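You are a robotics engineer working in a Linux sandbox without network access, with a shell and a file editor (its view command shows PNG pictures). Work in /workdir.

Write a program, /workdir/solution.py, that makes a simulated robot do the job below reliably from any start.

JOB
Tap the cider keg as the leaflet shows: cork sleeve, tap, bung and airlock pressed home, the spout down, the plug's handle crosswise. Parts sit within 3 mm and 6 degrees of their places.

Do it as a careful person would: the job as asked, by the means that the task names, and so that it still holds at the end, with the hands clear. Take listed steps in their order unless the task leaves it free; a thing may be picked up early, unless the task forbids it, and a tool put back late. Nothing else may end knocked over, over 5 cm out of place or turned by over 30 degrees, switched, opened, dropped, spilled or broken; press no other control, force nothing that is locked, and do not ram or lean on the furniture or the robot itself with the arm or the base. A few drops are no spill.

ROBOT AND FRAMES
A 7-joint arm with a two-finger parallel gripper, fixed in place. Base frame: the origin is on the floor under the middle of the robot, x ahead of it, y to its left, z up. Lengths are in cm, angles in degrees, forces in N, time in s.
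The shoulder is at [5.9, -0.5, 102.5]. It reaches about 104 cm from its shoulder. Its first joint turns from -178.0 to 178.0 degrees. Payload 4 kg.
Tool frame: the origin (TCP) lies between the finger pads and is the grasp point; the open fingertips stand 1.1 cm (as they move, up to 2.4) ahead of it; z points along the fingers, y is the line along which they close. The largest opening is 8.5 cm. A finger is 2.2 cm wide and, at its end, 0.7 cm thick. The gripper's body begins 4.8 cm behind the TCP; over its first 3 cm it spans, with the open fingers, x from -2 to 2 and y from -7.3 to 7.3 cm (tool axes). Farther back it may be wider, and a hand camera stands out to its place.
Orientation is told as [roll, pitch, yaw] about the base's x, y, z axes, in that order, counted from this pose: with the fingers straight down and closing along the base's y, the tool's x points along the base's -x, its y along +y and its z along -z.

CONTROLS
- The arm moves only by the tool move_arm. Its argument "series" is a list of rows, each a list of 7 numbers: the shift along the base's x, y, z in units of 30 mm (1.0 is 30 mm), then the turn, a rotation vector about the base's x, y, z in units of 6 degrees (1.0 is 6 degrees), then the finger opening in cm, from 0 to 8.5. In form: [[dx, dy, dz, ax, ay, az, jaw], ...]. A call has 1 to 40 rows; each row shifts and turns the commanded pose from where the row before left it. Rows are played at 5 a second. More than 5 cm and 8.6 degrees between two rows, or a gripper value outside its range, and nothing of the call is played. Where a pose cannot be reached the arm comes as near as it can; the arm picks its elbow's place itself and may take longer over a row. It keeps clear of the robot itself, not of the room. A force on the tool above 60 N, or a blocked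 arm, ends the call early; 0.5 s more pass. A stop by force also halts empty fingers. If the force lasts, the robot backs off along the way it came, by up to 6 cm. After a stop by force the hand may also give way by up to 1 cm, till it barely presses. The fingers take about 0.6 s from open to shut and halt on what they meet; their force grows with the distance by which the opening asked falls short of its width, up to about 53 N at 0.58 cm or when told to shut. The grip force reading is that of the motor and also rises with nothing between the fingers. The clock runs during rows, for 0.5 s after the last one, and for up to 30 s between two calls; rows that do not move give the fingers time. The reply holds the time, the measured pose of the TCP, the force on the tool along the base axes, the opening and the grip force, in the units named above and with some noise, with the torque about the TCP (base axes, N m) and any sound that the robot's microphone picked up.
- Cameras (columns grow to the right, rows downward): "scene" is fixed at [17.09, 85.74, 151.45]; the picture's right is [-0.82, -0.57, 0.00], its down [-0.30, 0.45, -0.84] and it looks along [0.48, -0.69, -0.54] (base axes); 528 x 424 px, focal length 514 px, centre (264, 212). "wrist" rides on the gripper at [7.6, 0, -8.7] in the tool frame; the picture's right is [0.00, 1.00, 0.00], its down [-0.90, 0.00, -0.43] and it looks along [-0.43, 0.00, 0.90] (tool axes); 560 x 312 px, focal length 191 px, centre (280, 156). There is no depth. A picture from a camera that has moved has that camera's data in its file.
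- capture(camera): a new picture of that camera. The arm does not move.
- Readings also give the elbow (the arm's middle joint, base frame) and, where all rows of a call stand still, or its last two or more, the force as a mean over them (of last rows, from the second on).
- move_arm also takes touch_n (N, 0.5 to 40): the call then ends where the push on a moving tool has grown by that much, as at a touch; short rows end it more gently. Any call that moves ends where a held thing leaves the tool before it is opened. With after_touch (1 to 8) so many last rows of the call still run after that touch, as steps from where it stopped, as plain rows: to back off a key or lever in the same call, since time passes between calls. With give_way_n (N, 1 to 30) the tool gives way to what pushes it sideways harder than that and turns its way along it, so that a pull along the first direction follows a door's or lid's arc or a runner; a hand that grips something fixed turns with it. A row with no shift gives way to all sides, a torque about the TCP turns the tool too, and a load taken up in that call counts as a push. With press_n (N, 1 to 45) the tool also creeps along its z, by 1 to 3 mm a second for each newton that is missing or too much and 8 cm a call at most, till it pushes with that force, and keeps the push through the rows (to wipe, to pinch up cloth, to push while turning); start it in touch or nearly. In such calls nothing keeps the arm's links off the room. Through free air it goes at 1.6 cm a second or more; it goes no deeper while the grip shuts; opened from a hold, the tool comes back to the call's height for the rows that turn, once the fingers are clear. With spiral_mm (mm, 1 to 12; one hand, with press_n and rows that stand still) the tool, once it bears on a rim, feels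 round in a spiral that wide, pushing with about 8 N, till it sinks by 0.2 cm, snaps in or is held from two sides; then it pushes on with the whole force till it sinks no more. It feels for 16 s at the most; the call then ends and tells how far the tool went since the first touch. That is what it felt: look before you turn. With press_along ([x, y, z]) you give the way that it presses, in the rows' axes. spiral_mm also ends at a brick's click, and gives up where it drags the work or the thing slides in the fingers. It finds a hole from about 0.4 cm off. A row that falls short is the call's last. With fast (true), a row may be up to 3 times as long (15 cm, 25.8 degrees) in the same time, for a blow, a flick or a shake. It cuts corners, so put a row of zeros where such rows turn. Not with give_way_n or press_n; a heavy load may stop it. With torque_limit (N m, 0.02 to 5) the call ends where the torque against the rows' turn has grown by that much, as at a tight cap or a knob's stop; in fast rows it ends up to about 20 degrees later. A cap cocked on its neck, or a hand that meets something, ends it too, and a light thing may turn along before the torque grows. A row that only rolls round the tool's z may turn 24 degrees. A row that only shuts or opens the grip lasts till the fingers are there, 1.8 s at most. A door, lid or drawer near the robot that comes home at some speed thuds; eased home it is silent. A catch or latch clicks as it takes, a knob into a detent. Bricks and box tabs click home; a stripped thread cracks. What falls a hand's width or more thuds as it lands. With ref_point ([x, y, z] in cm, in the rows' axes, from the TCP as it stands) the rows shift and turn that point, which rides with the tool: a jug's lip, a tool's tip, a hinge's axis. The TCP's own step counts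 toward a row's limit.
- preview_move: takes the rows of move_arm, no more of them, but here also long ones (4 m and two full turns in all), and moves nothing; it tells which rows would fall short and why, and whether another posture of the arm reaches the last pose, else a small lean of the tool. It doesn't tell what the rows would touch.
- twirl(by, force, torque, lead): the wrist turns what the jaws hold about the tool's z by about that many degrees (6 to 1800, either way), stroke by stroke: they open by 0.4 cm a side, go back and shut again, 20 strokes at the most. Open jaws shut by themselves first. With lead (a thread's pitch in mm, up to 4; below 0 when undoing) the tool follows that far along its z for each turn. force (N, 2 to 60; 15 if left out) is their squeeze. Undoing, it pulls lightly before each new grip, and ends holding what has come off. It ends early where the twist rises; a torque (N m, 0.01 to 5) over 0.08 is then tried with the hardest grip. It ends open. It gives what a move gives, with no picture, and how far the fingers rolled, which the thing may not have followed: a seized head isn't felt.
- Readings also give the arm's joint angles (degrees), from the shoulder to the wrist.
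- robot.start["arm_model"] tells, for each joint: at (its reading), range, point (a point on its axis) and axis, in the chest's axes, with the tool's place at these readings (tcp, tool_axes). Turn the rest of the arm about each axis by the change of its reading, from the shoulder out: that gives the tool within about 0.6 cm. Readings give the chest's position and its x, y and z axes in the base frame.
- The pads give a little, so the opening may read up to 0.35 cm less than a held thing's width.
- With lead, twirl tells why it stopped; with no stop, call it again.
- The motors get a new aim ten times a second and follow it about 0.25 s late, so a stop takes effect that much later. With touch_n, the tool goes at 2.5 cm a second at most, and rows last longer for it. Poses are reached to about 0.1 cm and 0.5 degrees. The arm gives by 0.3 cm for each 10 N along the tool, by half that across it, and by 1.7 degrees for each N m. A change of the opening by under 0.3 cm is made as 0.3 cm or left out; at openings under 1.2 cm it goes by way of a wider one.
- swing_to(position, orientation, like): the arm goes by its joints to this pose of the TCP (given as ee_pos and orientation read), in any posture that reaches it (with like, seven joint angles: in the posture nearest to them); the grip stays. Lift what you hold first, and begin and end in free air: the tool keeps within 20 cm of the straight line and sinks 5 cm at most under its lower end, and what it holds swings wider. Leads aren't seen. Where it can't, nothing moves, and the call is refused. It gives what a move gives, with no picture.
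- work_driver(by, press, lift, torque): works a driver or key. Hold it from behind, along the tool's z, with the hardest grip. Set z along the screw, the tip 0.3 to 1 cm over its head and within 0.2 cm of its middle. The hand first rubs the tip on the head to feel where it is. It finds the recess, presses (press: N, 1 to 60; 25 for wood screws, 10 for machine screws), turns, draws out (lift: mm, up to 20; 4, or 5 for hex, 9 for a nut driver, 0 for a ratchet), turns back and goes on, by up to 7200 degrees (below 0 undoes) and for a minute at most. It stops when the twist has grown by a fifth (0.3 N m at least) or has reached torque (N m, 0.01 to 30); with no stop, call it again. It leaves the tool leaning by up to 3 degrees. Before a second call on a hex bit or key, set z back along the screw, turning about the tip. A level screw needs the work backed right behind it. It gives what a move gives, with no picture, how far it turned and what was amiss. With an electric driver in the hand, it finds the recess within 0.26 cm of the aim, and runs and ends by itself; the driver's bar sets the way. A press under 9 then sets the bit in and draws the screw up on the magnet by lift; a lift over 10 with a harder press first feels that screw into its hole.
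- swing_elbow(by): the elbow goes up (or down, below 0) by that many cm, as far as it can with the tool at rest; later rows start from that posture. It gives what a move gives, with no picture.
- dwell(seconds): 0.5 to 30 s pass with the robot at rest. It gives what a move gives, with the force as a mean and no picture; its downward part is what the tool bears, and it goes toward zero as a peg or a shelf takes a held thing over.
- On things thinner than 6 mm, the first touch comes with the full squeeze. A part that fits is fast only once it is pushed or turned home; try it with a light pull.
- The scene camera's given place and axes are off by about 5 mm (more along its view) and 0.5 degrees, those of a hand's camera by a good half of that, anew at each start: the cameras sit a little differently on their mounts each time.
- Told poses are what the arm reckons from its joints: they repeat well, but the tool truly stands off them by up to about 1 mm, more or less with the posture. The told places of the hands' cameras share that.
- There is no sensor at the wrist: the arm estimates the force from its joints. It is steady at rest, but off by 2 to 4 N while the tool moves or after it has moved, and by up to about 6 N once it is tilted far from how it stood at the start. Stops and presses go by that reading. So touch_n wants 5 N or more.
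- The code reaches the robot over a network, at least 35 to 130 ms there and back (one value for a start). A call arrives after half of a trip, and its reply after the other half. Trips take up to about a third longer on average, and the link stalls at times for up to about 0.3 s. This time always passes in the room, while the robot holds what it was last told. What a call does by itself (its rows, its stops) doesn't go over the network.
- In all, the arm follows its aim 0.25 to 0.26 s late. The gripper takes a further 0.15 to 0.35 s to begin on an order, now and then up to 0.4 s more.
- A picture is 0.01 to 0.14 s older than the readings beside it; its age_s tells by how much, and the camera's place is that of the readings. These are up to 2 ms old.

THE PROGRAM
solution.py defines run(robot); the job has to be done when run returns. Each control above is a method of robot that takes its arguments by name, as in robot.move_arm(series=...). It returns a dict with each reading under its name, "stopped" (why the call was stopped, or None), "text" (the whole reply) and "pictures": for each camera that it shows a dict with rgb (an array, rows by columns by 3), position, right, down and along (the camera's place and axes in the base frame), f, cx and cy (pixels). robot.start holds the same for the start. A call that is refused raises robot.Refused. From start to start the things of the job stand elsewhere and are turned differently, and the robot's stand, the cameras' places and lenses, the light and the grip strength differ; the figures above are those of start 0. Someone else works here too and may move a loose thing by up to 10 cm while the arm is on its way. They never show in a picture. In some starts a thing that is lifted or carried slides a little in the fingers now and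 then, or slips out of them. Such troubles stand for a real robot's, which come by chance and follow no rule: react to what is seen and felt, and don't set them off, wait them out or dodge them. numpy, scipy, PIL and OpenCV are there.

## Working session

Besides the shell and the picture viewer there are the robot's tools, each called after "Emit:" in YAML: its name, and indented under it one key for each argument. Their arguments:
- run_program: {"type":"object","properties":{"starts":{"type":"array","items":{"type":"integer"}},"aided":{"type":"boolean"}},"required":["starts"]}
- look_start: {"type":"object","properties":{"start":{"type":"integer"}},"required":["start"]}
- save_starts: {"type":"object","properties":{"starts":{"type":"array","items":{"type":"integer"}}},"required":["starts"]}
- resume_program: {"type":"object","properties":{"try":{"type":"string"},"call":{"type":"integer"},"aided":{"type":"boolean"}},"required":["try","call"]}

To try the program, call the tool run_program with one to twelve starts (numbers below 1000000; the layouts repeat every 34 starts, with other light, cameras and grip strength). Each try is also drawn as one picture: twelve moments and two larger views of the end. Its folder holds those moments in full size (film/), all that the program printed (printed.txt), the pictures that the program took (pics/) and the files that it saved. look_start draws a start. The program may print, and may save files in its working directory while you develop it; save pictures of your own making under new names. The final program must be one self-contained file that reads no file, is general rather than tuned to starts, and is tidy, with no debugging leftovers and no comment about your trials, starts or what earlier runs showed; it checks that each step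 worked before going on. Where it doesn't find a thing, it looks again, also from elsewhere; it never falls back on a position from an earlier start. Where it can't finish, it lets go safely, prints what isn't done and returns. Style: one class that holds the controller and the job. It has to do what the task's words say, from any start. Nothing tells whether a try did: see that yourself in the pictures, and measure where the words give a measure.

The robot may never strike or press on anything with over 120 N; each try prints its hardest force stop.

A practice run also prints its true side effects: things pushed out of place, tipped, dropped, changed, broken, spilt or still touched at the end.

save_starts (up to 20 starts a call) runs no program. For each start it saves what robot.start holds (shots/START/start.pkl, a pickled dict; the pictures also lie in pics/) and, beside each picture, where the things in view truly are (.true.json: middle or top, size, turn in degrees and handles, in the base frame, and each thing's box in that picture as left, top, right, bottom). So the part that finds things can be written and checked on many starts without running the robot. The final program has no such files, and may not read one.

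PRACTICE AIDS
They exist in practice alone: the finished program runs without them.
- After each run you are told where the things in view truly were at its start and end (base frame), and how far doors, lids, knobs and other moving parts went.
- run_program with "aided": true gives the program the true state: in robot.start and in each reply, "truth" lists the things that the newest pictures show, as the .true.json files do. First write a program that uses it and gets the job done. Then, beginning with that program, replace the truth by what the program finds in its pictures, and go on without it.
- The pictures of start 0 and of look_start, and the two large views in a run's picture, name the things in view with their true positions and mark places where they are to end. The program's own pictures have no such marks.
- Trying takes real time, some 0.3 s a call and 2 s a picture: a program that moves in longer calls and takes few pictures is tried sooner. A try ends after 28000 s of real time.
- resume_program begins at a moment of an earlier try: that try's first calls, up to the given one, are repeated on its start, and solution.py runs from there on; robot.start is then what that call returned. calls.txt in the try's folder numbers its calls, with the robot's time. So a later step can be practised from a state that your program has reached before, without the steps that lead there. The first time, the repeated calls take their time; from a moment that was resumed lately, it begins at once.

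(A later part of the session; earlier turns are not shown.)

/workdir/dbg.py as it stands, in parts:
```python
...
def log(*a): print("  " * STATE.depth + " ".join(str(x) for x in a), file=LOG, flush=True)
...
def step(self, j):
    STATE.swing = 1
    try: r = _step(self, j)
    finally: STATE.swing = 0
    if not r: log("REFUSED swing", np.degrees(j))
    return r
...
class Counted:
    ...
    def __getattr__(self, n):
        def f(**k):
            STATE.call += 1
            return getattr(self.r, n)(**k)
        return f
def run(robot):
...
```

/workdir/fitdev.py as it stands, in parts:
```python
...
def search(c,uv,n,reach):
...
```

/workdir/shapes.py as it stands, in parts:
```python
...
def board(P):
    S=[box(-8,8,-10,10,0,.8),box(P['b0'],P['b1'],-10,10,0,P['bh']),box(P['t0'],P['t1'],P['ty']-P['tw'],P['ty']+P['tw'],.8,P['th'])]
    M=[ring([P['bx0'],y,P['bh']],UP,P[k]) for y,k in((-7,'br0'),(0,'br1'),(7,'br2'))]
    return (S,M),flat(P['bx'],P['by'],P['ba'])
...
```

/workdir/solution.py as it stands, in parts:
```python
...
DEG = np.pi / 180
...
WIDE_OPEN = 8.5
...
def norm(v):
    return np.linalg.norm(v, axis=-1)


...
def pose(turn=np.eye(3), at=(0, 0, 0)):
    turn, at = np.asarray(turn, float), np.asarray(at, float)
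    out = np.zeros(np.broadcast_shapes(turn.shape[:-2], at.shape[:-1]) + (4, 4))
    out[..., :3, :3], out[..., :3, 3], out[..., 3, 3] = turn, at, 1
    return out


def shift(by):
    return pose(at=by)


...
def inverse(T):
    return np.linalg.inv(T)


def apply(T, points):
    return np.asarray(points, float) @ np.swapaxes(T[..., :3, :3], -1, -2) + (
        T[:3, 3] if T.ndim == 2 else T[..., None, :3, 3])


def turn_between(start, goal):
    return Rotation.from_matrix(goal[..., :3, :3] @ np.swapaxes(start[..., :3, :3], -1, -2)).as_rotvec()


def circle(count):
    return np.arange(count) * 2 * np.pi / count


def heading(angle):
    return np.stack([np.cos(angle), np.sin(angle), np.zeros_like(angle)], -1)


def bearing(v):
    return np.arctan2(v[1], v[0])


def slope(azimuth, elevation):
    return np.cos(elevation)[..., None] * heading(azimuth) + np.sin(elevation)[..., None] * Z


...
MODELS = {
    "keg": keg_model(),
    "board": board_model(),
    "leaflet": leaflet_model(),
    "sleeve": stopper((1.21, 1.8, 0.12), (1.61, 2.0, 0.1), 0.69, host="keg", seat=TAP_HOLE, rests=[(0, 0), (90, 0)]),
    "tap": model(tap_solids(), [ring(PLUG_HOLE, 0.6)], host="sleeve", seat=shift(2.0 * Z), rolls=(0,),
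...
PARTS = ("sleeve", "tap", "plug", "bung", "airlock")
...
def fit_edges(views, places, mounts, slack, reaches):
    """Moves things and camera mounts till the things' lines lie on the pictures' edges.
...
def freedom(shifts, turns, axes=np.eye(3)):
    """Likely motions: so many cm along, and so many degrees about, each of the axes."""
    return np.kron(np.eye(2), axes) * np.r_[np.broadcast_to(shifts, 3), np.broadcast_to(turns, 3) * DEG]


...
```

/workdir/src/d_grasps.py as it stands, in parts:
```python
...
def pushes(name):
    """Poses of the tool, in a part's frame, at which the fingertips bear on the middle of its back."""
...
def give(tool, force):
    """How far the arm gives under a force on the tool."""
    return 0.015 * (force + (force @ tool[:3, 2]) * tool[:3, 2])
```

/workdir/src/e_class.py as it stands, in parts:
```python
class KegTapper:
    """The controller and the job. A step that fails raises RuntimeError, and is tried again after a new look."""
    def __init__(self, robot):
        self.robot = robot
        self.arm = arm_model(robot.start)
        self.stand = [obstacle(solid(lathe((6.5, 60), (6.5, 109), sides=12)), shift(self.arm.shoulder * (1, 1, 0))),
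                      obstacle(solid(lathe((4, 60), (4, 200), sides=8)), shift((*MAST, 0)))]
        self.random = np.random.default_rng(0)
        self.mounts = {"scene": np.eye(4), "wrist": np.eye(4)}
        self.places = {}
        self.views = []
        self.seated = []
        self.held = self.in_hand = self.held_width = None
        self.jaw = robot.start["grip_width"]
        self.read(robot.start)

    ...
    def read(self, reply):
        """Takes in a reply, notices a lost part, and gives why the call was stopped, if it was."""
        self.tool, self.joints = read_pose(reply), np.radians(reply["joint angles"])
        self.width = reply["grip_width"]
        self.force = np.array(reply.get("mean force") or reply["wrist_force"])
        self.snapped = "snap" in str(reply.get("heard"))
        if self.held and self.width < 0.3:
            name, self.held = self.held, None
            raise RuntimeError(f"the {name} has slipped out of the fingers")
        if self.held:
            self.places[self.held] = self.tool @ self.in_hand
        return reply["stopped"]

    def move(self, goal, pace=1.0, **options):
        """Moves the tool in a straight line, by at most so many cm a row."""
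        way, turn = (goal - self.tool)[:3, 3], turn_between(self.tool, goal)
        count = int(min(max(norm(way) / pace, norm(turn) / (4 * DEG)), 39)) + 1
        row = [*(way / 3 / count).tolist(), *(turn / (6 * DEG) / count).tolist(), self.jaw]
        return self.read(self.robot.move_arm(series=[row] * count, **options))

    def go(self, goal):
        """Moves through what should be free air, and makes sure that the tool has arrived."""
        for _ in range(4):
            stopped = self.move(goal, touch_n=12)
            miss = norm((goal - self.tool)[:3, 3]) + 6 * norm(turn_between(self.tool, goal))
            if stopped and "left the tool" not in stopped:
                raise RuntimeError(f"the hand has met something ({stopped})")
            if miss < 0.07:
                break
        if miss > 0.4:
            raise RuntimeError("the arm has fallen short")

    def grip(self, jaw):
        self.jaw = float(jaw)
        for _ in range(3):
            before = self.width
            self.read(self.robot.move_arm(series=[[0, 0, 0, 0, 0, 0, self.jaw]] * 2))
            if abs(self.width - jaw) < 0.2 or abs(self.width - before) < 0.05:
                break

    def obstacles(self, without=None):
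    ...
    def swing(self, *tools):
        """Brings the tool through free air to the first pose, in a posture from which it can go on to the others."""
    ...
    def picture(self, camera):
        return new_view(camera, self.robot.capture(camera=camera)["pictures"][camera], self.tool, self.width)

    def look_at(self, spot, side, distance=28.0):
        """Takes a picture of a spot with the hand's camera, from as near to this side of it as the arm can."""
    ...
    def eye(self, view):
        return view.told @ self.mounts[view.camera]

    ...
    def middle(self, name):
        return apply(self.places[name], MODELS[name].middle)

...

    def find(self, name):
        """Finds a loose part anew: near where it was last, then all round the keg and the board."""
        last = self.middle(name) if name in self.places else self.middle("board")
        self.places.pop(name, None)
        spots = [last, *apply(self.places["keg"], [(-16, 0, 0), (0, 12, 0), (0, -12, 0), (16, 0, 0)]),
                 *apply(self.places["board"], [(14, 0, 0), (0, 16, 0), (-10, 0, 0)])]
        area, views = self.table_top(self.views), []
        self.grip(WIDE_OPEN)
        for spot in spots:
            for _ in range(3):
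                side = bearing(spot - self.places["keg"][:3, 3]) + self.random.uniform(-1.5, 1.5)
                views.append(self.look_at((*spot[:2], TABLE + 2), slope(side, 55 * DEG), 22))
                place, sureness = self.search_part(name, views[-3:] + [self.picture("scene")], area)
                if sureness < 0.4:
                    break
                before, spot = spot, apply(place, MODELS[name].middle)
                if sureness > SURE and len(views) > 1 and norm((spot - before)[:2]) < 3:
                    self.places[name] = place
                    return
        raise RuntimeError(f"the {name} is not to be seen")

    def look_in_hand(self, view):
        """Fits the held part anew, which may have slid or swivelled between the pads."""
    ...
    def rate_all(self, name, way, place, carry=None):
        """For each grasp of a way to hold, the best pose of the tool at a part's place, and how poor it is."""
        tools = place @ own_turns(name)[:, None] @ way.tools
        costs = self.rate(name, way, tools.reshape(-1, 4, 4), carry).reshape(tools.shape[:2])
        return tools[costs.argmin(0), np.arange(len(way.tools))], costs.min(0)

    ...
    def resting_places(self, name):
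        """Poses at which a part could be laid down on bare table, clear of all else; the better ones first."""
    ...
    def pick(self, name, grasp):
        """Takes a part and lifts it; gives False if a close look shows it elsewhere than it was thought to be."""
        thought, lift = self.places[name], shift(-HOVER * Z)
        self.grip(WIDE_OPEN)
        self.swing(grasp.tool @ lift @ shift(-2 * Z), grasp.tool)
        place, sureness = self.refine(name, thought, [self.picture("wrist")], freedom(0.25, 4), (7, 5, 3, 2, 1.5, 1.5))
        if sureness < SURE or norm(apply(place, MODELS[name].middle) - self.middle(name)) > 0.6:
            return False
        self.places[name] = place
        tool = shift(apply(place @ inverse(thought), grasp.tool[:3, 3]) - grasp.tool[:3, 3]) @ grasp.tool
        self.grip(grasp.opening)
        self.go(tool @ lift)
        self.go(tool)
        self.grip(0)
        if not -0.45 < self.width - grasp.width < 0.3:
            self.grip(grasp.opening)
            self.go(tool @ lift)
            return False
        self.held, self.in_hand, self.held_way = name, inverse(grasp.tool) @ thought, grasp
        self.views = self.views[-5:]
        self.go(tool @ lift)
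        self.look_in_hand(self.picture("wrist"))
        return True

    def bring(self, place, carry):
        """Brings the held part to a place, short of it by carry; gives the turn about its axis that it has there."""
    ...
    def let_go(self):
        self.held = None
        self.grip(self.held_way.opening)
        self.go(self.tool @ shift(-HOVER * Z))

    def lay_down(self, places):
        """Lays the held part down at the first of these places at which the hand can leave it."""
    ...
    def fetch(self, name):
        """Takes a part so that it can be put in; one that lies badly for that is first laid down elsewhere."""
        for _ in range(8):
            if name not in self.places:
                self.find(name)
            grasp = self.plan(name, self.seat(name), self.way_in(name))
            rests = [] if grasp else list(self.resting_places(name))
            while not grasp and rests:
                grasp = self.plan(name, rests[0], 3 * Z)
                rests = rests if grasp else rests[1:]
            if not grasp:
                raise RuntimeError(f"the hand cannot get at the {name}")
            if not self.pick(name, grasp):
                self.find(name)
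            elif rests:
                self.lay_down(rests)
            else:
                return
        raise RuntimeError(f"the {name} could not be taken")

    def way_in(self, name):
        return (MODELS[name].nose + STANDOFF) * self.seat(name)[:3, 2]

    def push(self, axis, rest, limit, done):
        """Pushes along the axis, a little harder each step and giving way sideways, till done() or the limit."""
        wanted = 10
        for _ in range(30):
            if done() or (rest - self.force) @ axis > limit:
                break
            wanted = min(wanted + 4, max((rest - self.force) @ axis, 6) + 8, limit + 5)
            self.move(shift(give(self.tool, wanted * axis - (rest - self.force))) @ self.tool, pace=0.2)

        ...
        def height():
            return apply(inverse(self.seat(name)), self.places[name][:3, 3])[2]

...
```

View /tmp/o.png

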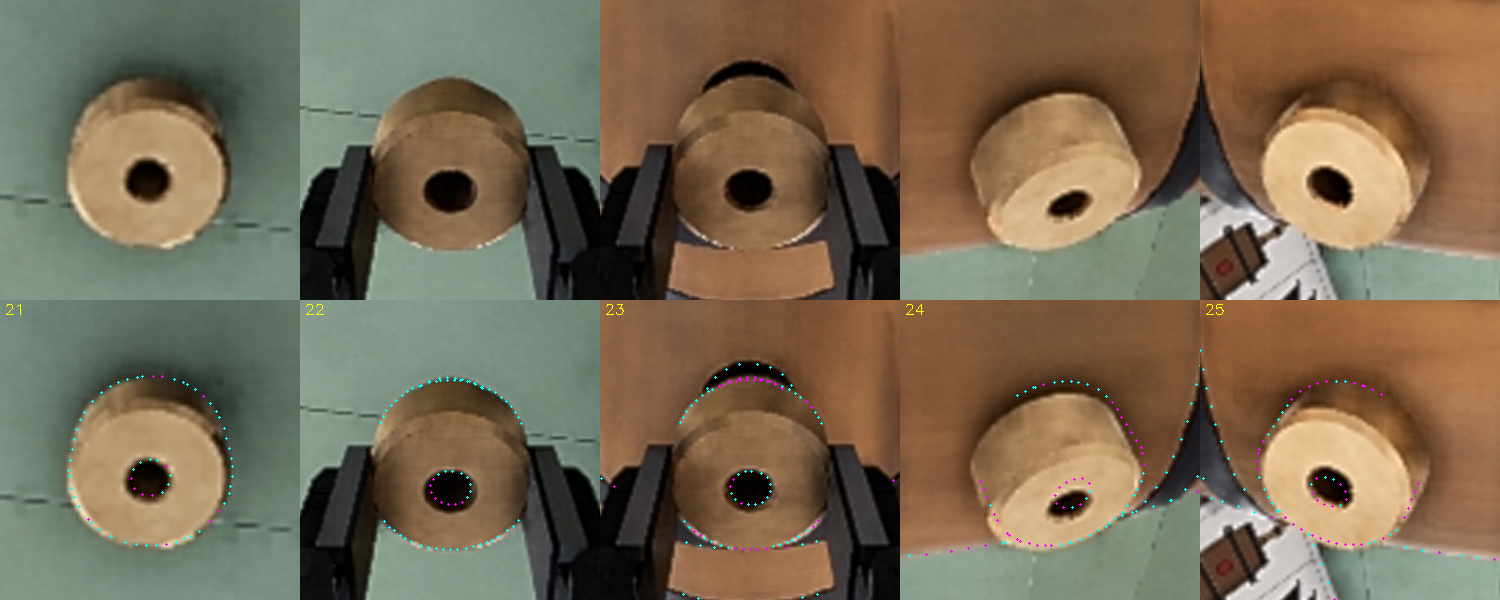

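```bash
cd /workdir && python - <<'EOF'
p='src/e_class.py'; s=open(p).read()
def rep(a,b):
    global s
    assert s.count(a)==1,(s.count(a),a); s=s.replace(a,b)
rep('''        self.seated = []
        self.held = self.in_hand = self.held_width = None
''','''        self.part = None
        self.lost, self.snapped, self.seated = {}, set(), []
        self.held = self.in_hand = self.grasp = None
''')
rep('''        self.snapped = "snap" in str(reply.get("heard"))
        if self.held and self.width < 0.3:
            name, self.held = self.held, None
            raise RuntimeError(f"the {name} has slipped out of the fingers")
        if self.held:
            self.places[self.held] = self.tool @ self.in_hand
''','''        if "snap" in str(reply.get("heard")) and self.part in self.places:
            self.snapped.add(self.part)
        if self.held:
            self.places[self.held] = self.tool @ self.in_hand
        if self.held and self.width < 0.3:
            self.held = None
            if not self.in_hole(self.part):
                self.forget(self.part)
            raise RuntimeError(f"the {self.part} has slipped out of the fingers")
''')
rep('''        for _ in range(4):
            stopped = self.move(goal, touch_n=12)
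            miss = norm((goal - self.tool)[:3, 3]) + 6 * norm(turn_between(self.tool, goal))
''','''        for _ in range(3):
            stopped = self.move(goal, touch_n=12)
            miss = max(norm((goal - self.tool)[:3, 3]), 10 * norm(turn_between(self.tool, goal)))
''')
rep('''            if miss < 0.07:
                break
''','''            if miss < within:
                break
''')
rep("def go(self, goal):","def go(self, goal, within=0.3):")
rep('''        self.jaw = float(jaw)
        for _ in range(3):
            before = self.width
            self.read(self.robot.move_arm(series=[[0, 0, 0, 0, 0, 0, self.jaw]] * 2))
            if abs(self.width - jaw) < 0.2 or abs(self.width - before) < 0.05:
                break
''','''        """Opens or shuts the fingers, and waits till they stand still."""
        self.jaw, before = float(jaw), np.inf
        while abs(self.width - jaw) > 0.2 and abs(self.width - before) > 0.1:
            before = self.width
            self.read(self.robot.move_arm(series=[[0, 0, 0, 0, 0, 0, self.jaw]] * 2))
''')
rep('''    def find(self, name):
        """Finds a loose part anew: near where it was last, then all round the keg and the board."""
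        last = self.middle(name) if name in self.places else self.middle("board")
        self.places.pop(name, None)
        spots = [last, ''','''    def forget(self, name):
        self.lost[name] = self.middle(name)
        del self.places[name]

    def find(self, name):
        """Finds a loose part anew: near where it was last, then all round the keg and the board."""
        spots = [self.lost.get(name, self.middle("board")), ''')
rep('''        self.go(tool @ lift)
        self.go(tool)
        self.grip(0)
''','''        self.go(tool @ shift(-2 * Z))
        self.go(tool, within=0.15)
        self.grip(0)
''')
rep("self.held, self.in_hand, self.held_way = name, inverse(grasp.tool) @ thought, grasp\n        self.views = self.views[-5:]\n","self.held, self.in_hand, self.grasp = name, inverse(grasp.tool) @ thought, grasp\n")
s=s.replace("self.held_way","self.grasp")
rep('''            if not self.pick(name, grasp):
                self.find(name)
''','''            if not self.pick(name, grasp):
                self.forget(name)
''')
a=s.index("    def push(self, axis"); 
s=s[:a]+'''    def height(self, name):
        """How far a part stands out of its seat."""
        return apply(inverse(self.seat(name)), self.places[name][:3, 3])[2]

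    def in_hole(self, name):
        if name not in self.places:
            return False
        offset = apply(inverse(self.seat(name)), self.places[name][:3, 3])
        return norm(offset[:2]) < 0.8 and -1.5 < offset[2] < MODELS[name].nose - 0.5

    def push(self, axis, rest, limit, travel):
        """Pushes along the axis, harder each step and giving way sideways, till the part snaps in, the force
        has grown from rest to the limit or the tool has travelled that far."""
        start = self.tool[:3, 3]
        for _ in range(25):
            force = rest - self.force
            if self.part in self.snapped or force @ axis > limit or (self.tool[:3, 3] - start) @ axis > travel:
                break
            wanted = min(max(force @ axis, 3) + 5, limit + 3) * axis
            self.move(shift(give(self.tool, wanted - force)) @ self.tool, pace=0.3)

    def ease(self, rest):
        """Backs off till the tool no longer pushes."""
        for _ in range(6):
            if norm(self.force - rest) > 5:
                self.move(shift(give(self.tool, self.force - rest)) @ self.tool, pace=0.5)

    def insert(self, name):
        """Puts the held part into its hole, feeling round if it meets the rim, and pushes as hard as the grip allows."""
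        shape = MODELS[name]
        turn = self.bring(self.seat(name), self.way_in(name))
        if turn is None:
            self.lay_down(self.resting_places(name))
            raise RuntimeError(f"the {name} has shifted in the fingers")

        def tool_at(height, aside):
            return self.seat(name) @ shift(height * Z + aside) @ turn @ inverse(self.in_hand)

        inward = -self.seat(name)[:3, 2]
        for aside in [np.zeros(3), *(0.2 * heading(circle(6))), *(0.4 * heading(circle(10)))]:
            view = self.picture("wrist")
            self.look_in_hand(view)
            self.aim(shape.host, view)
            self.go(tool_at(shape.nose + 0.5, aside), within=0.15)
            rest = self.force
            self.move(tool_at(-0.1, aside), pace=0.25, touch_n=7)
            if not self.in_hole(name):
                self.push(inward, rest, 10, 0.7)
            if self.in_hole(name):
                break
            self.ease(rest)
            self.go(shift(-0.8 * inward) @ self.tool)
        else:
            raise RuntimeError(f"the {name} does not go into its hole")
        self.push(inward, rest, 20 if name == "plug" else 33, max(self.height(name), 0.15) + 0.2)
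        self.ease(rest)
        self.let_go()

    def aim(self, host, view):
        """Corrects the place of a host by the picture that also shows the held part."""
        places, _, _ = fit_edges([view], self.places, self.mounts, {host: freedom(0.06, 0.1)}, (4, 3, 2, 1.5))
        change = places[host][:3, 3] - self.places[host][:3, 3]
        self.places = places
        return change

    def press(self, name):
        """Presses a part home with the fingertips, which bear more than the grip does."""
        way, out = pushes(name), self.seat(name)[:3, 2]
        tools, costs = self.rate_all(name, way, shift(self.places[name][:3, 3]) @ pose(self.seat(name)[:3, :3]), 2.5 * out)
        if np.isinf(costs).all():
            raise RuntimeError(f"the fingertips cannot get at the {name}")
        tool = tools[(costs + way.costs).argmin()]
        self.grip(way.opening)
        self.swing(shift(2.5 * out) @ tool, tool)
        self.go(shift(0.7 * out) @ tool, within=0.15)
        rest = self.force
        self.move(shift(-0.5 * out) @ tool, pace=0.25, touch_n=7)
        self.push(-out, rest, 22 if name == "plug" else 51, self.height(name) + 0.5)
        self.ease(rest)
        self.go(shift(2.5 * out) @ self.tool)

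    def inspect(self, name):
        """Looks at a part in its hole from two sides; gives whether it sits right."""
        shape, seat = MODELS[name], self.seat(name)
        spot, front = apply(seat, shape.middle), bearing(-self.places["keg"][:3, 0])
        self.grip(WIDE_OPEN)
        views = [self.look_at(spot, slope(front + side * DEG, 45 * DEG), 17) for side in (-55, 55)]
        slack = {name: freedom((0.1, 0.1, 0.6), (2, 2, 8 if shape.rolls else 0)), "wrist": freedom(0.05, 0.1),
                 shape.host: freedom(0, 0)}
        fits = [fit_edges(views, {**self.places, name: seat @ shift(out * Z)}, self.mounts, slack, (5, 3, 2, 1.5, 1.5))
                for out in (0, 0.5, 1)]
        places, _, support = max(fits, key=lambda fit: fit[2][name])
        self.places[name] = places[name]
        error = inverse(seat) @ places[name]
        return Record(out=error[:3, 3], turn=turn_between(np.eye(4), error) / DEG, support=support[name])

    def fit(self, name):
        self.part = name
        if self.held or not self.in_hole(name):
            if not self.held:
                self.fetch(name)
            self.insert(name)
        self.inspect(name)
        if name != "plug" and name not in self.snapped:
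            self.press(name)
            self.inspect(name)
        self.seated.append(name)

    def attempt(self, step, *arguments):
        for left in range(5, -1, -1):
            try:
                return step(*arguments)
            except RuntimeError:
                if not left:
                    raise

    def run(self):
        self.attempt(self.survey)
        for name in PARTS:
            self.attempt(self.fit, name)


def run(robot):
    KegTapper(robot).run()
'''
open(p,'w').write(s)
p='src/d_grasps.py'; s=open(p).read()
rep('''    """How far the arm gives under a force on the tool."""
    return 0.015 *''','''    """How far the tool's aim has to move to change its push by this force."""
    return 0.04 *''')
open(p,'w').write(s)
p='dbg.py'; s=open(p).read()
rep('''            return getattr(self.r, n)(**k)
''','''            try: return getattr(self.r, n)(**k)
            except self.Refused as e: log("refusal:", str(e)[:200]); raise
''')
open(p,'w').write(s)
EOF
cat > build.sh <<'EOF'
#!/bin/sh
cd /workdir && cat src/[a-y]_*.py $1 > solution.py && cd /tmp && mkdir -p chk && cd chk && python -c "import sys; sys.path.insert(0,'/workdir'); import solution"
EOF
cat > /tmp/brief.py <<'EOF'
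import sys,re,glob
# condensed view of logs: per step the first and last force line, plus events
for f in sorted(glob.glob('/workdir/runs/'+sys.argv[1]+'/log.txt')):
    print('=====',f.split('/')[-2]); L=open(f).read().split('\n'); pushmax=None
    for i,l in enumerate(L):
        t=l.strip(); nx=L[i+1].strip() if i+1<len(L) else ''
        if t.startswith('> fit'): print(t[2:])
        elif t.startswith('< plan'): m=re.search(r'cost=(\S+).*z(\[.*?\]) y.*width=(\S+)',t); print('   plan',*m.groups())
        elif t.startswith(('RAISE','refusal','> find','> lay_down','> press','< pick False','Traceback','> give_up','> settle')): print('  ',t[:150])
        elif t.startswith('< aim') : print('  ',t[2:].split('cpu')[0],end='')
        elif t.startswith('in hand') and (re.search(r'turn \[(.*?)\]',t) and max(abs(float(x)) for x in re.search(r'turn \[(.*?)\]',t).group(1).split())>4 or max(abs(float(x)) for x in re.search(r'shift \[(.*?)\]',t).group(1).split())>.35): print('  ',t)
        elif t.startswith('< inspect'): print('    ',t[2:].split('cpu')[0])
        elif t.startswith('#') and (nx.startswith(('> push','> ease')) or re.search(r'snap|thud|click|crack|left the',t)): print('    ',re.sub(r'\[[^\]]*\] w','w',t,1)[:130])
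        elif t.startswith('< search_part') and float(re.search(r', (\S+)\) cpu',t).group(1))<.62: print('  ',L[i-1].strip()[2:],t[13:45],t.split(',')[-1])
EOF
chmod +x build.sh && ./build.sh dbg.py
```

```text
(no output)
```

Emit:
run_program:
  starts: [0,35,36,38]
  aided: true

```text
start 0: the program ran to its end; ended at 454 s after 281 calls; force stops 0; side effects: none; picture: runs/014_start0/film.png
truly, at the start (base frame, cm): tap plug middle [67.9, 18.7, 76.5], turned 30.0 degrees; cork sleeve middle [51.5, 25.6, 76.4], turned -90.0 degrees; wooden tap middle [52.3, 15.6, 78.1], turned -90.0 degrees; wooden bung middle [58.7, 37.9, 75.7], turned -142.0 degrees; white airlock middle [66.3, 11.9, 75.6], turned -178.0 degrees
truly, at the end (base frame, cm): tap plug middle [52.9, -2.1, 85.8], turned -90.0 degrees; cork sleeve middle [58.9, -2.0, 84.0], turned -90.0 degrees; wooden tap middle [53.9, -2.0, 83.5], turned -90.0 degrees; wooden bung middle [69.4, -2.1, 95.9], turned -141.0 degrees; white airlock middle [69.4, -2.2, 99.3], turned -121.0 degrees; fittings board middle [53.8, 19.6, 75.7], turned -90.0 degrees

start 35: the program ran to its end; ended at 192 s after 106 calls; force stops 0; side effects: none; picture: runs/014_start35/film.png
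truly, at the start (base frame, cm): tap plug middle [41.5, 23.9, 75.0], turned 2.0 degrees; cork sleeve middle [35.3, 45.4, 76.4], turned -96.0 degrees; wooden tap middle [35.1, 35.4, 78.1], turned -96.0 degrees; wooden bung middle [51.3, 44.9, 75.7], turned 152.0 degrees; white airlock middle [33.9, 54.1, 75.6], turned 172.0 degrees; fittings board middle [37.0, 39.2, 75.7], turned -96.0 degrees
truly, at the end (base frame, cm): tap plug middle [41.5, 23.9, 75.0], turned 2.0 degrees; cork sleeve middle [38.9, 13.0, 84.0], turned -90.0 degrees; wooden tap middle [33.9, 13.0, 83.5], turned -90.0 degrees; wooden bung middle [51.3, 44.9, 75.7], turned 152.0 degrees; white airlock middle [33.9, 54.1, 75.6], turned 172.0 degrees; fittings board middle [37.0, 39.2, 75.7], turned -96.0 degrees
Traceback (most recent call last):
  File "solution.py", line 1306, in g
    try: r = f(self, *a, **k)
             ~^^^^^^^^^^^^^^^
  File "solution.py", line 1262, in fit
    self.fetch(name)
    ~~~~~~~~~~^^^^^^
  File "solution.py", line 1306, in g
    try: r = f(self, *a, **k)
             ~^^^^^^^^^^^^^^^
  File "solution.py", line 1150, in fetch
    raise RuntimeError(f"the hand cannot get at the {name}")
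RuntimeError: the hand cannot get at the plug

start 36: the program ran to its end; ended at 534 s after 311 calls; force stops 0; side effects: none; picture: runs/014_start36/film.png
truly, at the start (base frame, cm): tap plug middle [57.7, 40.9, 76.5], turned 80.0 degrees; cork sleeve middle [33.4, 55.7, 76.4], turned -86.0 degrees; wooden tap middle [34.9, 45.8, 78.1], turned -86.0 degrees; wooden bung middle [52.6, 52.7, 75.7], turned 2.0 degrees; white airlock middle [38.6, 38.2, 75.6], turned 3.0 degrees
truly, at the end (base frame, cm): tap plug middle [32.9, 22.9, 86.4], turned 91.0 degrees; cork sleeve middle [38.9, 23.0, 84.0], turned -90.0 degrees; wooden tap middle [33.9, 23.0, 83.5], turned -90.0 degrees; wooden bung middle [49.3, 23.0, 95.9], turned 68.0 degrees; white airlock middle [49.3, 22.7, 99.3], turned 101.0 degrees; leaflet middle [75.5, 41.9, 87.3], turned -94.0 degrees; fittings board middle [36.1, 49.9, 75.7], turned -86.0 degrees

start 38: the program ran to its end; ended at 784 s after 768 calls; force stops 0; side effects: keg key is still touched; picture: runs/014_start38/film.png
truly, at the start (base frame, cm): tap plug middle [40.4, 29.1, 76.5], turned 51.0 degrees; cork sleeve middle [52.9, 51.7, 76.4], turned -67.0 degrees; wooden tap middle [57.4, 42.7, 78.1], turned -67.0 degrees; wooden bung middle [46.6, 42.6, 75.7], turned -126.0 degrees; white airlock middle [46.6, 47.3, 75.6], turned -104.0 degrees
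truly, at the end (base frame, cm): tap plug middle [42.7, 18.1, 89.2], turned 90.0 degrees; cork sleeve middle [48.9, 18.0, 84.0], turned -90.0 degrees; wooden tap middle [43.9, 18.0, 83.5], turned -90.0 degrees; wooden bung middle [46.6, 42.6, 75.7], turned -126.0 degrees; white airlock middle [46.6, 47.3, 75.6], turned -104.0 degrees; fittings board middle [57.3, 47.0, 75.7], turned -67.0 degrees
Traceback (most recent call last):
  File "solution.py", line 1306, in g
    try: r = f(self, *a, **k)
             ~^^^^^^^^^^^^^^^
  File "solution.py", line 1263, in fit
    self.insert(name)
    ~~~~~~~~~~~^^^^^^
  File "solution.py", line 1306, in g
    try: r = f(self, *a, **k)
             ~^^^^^^^^^^^^^^^
  File "solution.py", line 1215, in insert
    raise RuntimeError(f"the {name} does not go into its hole")
RuntimeError: the plug does not go into its hole
```

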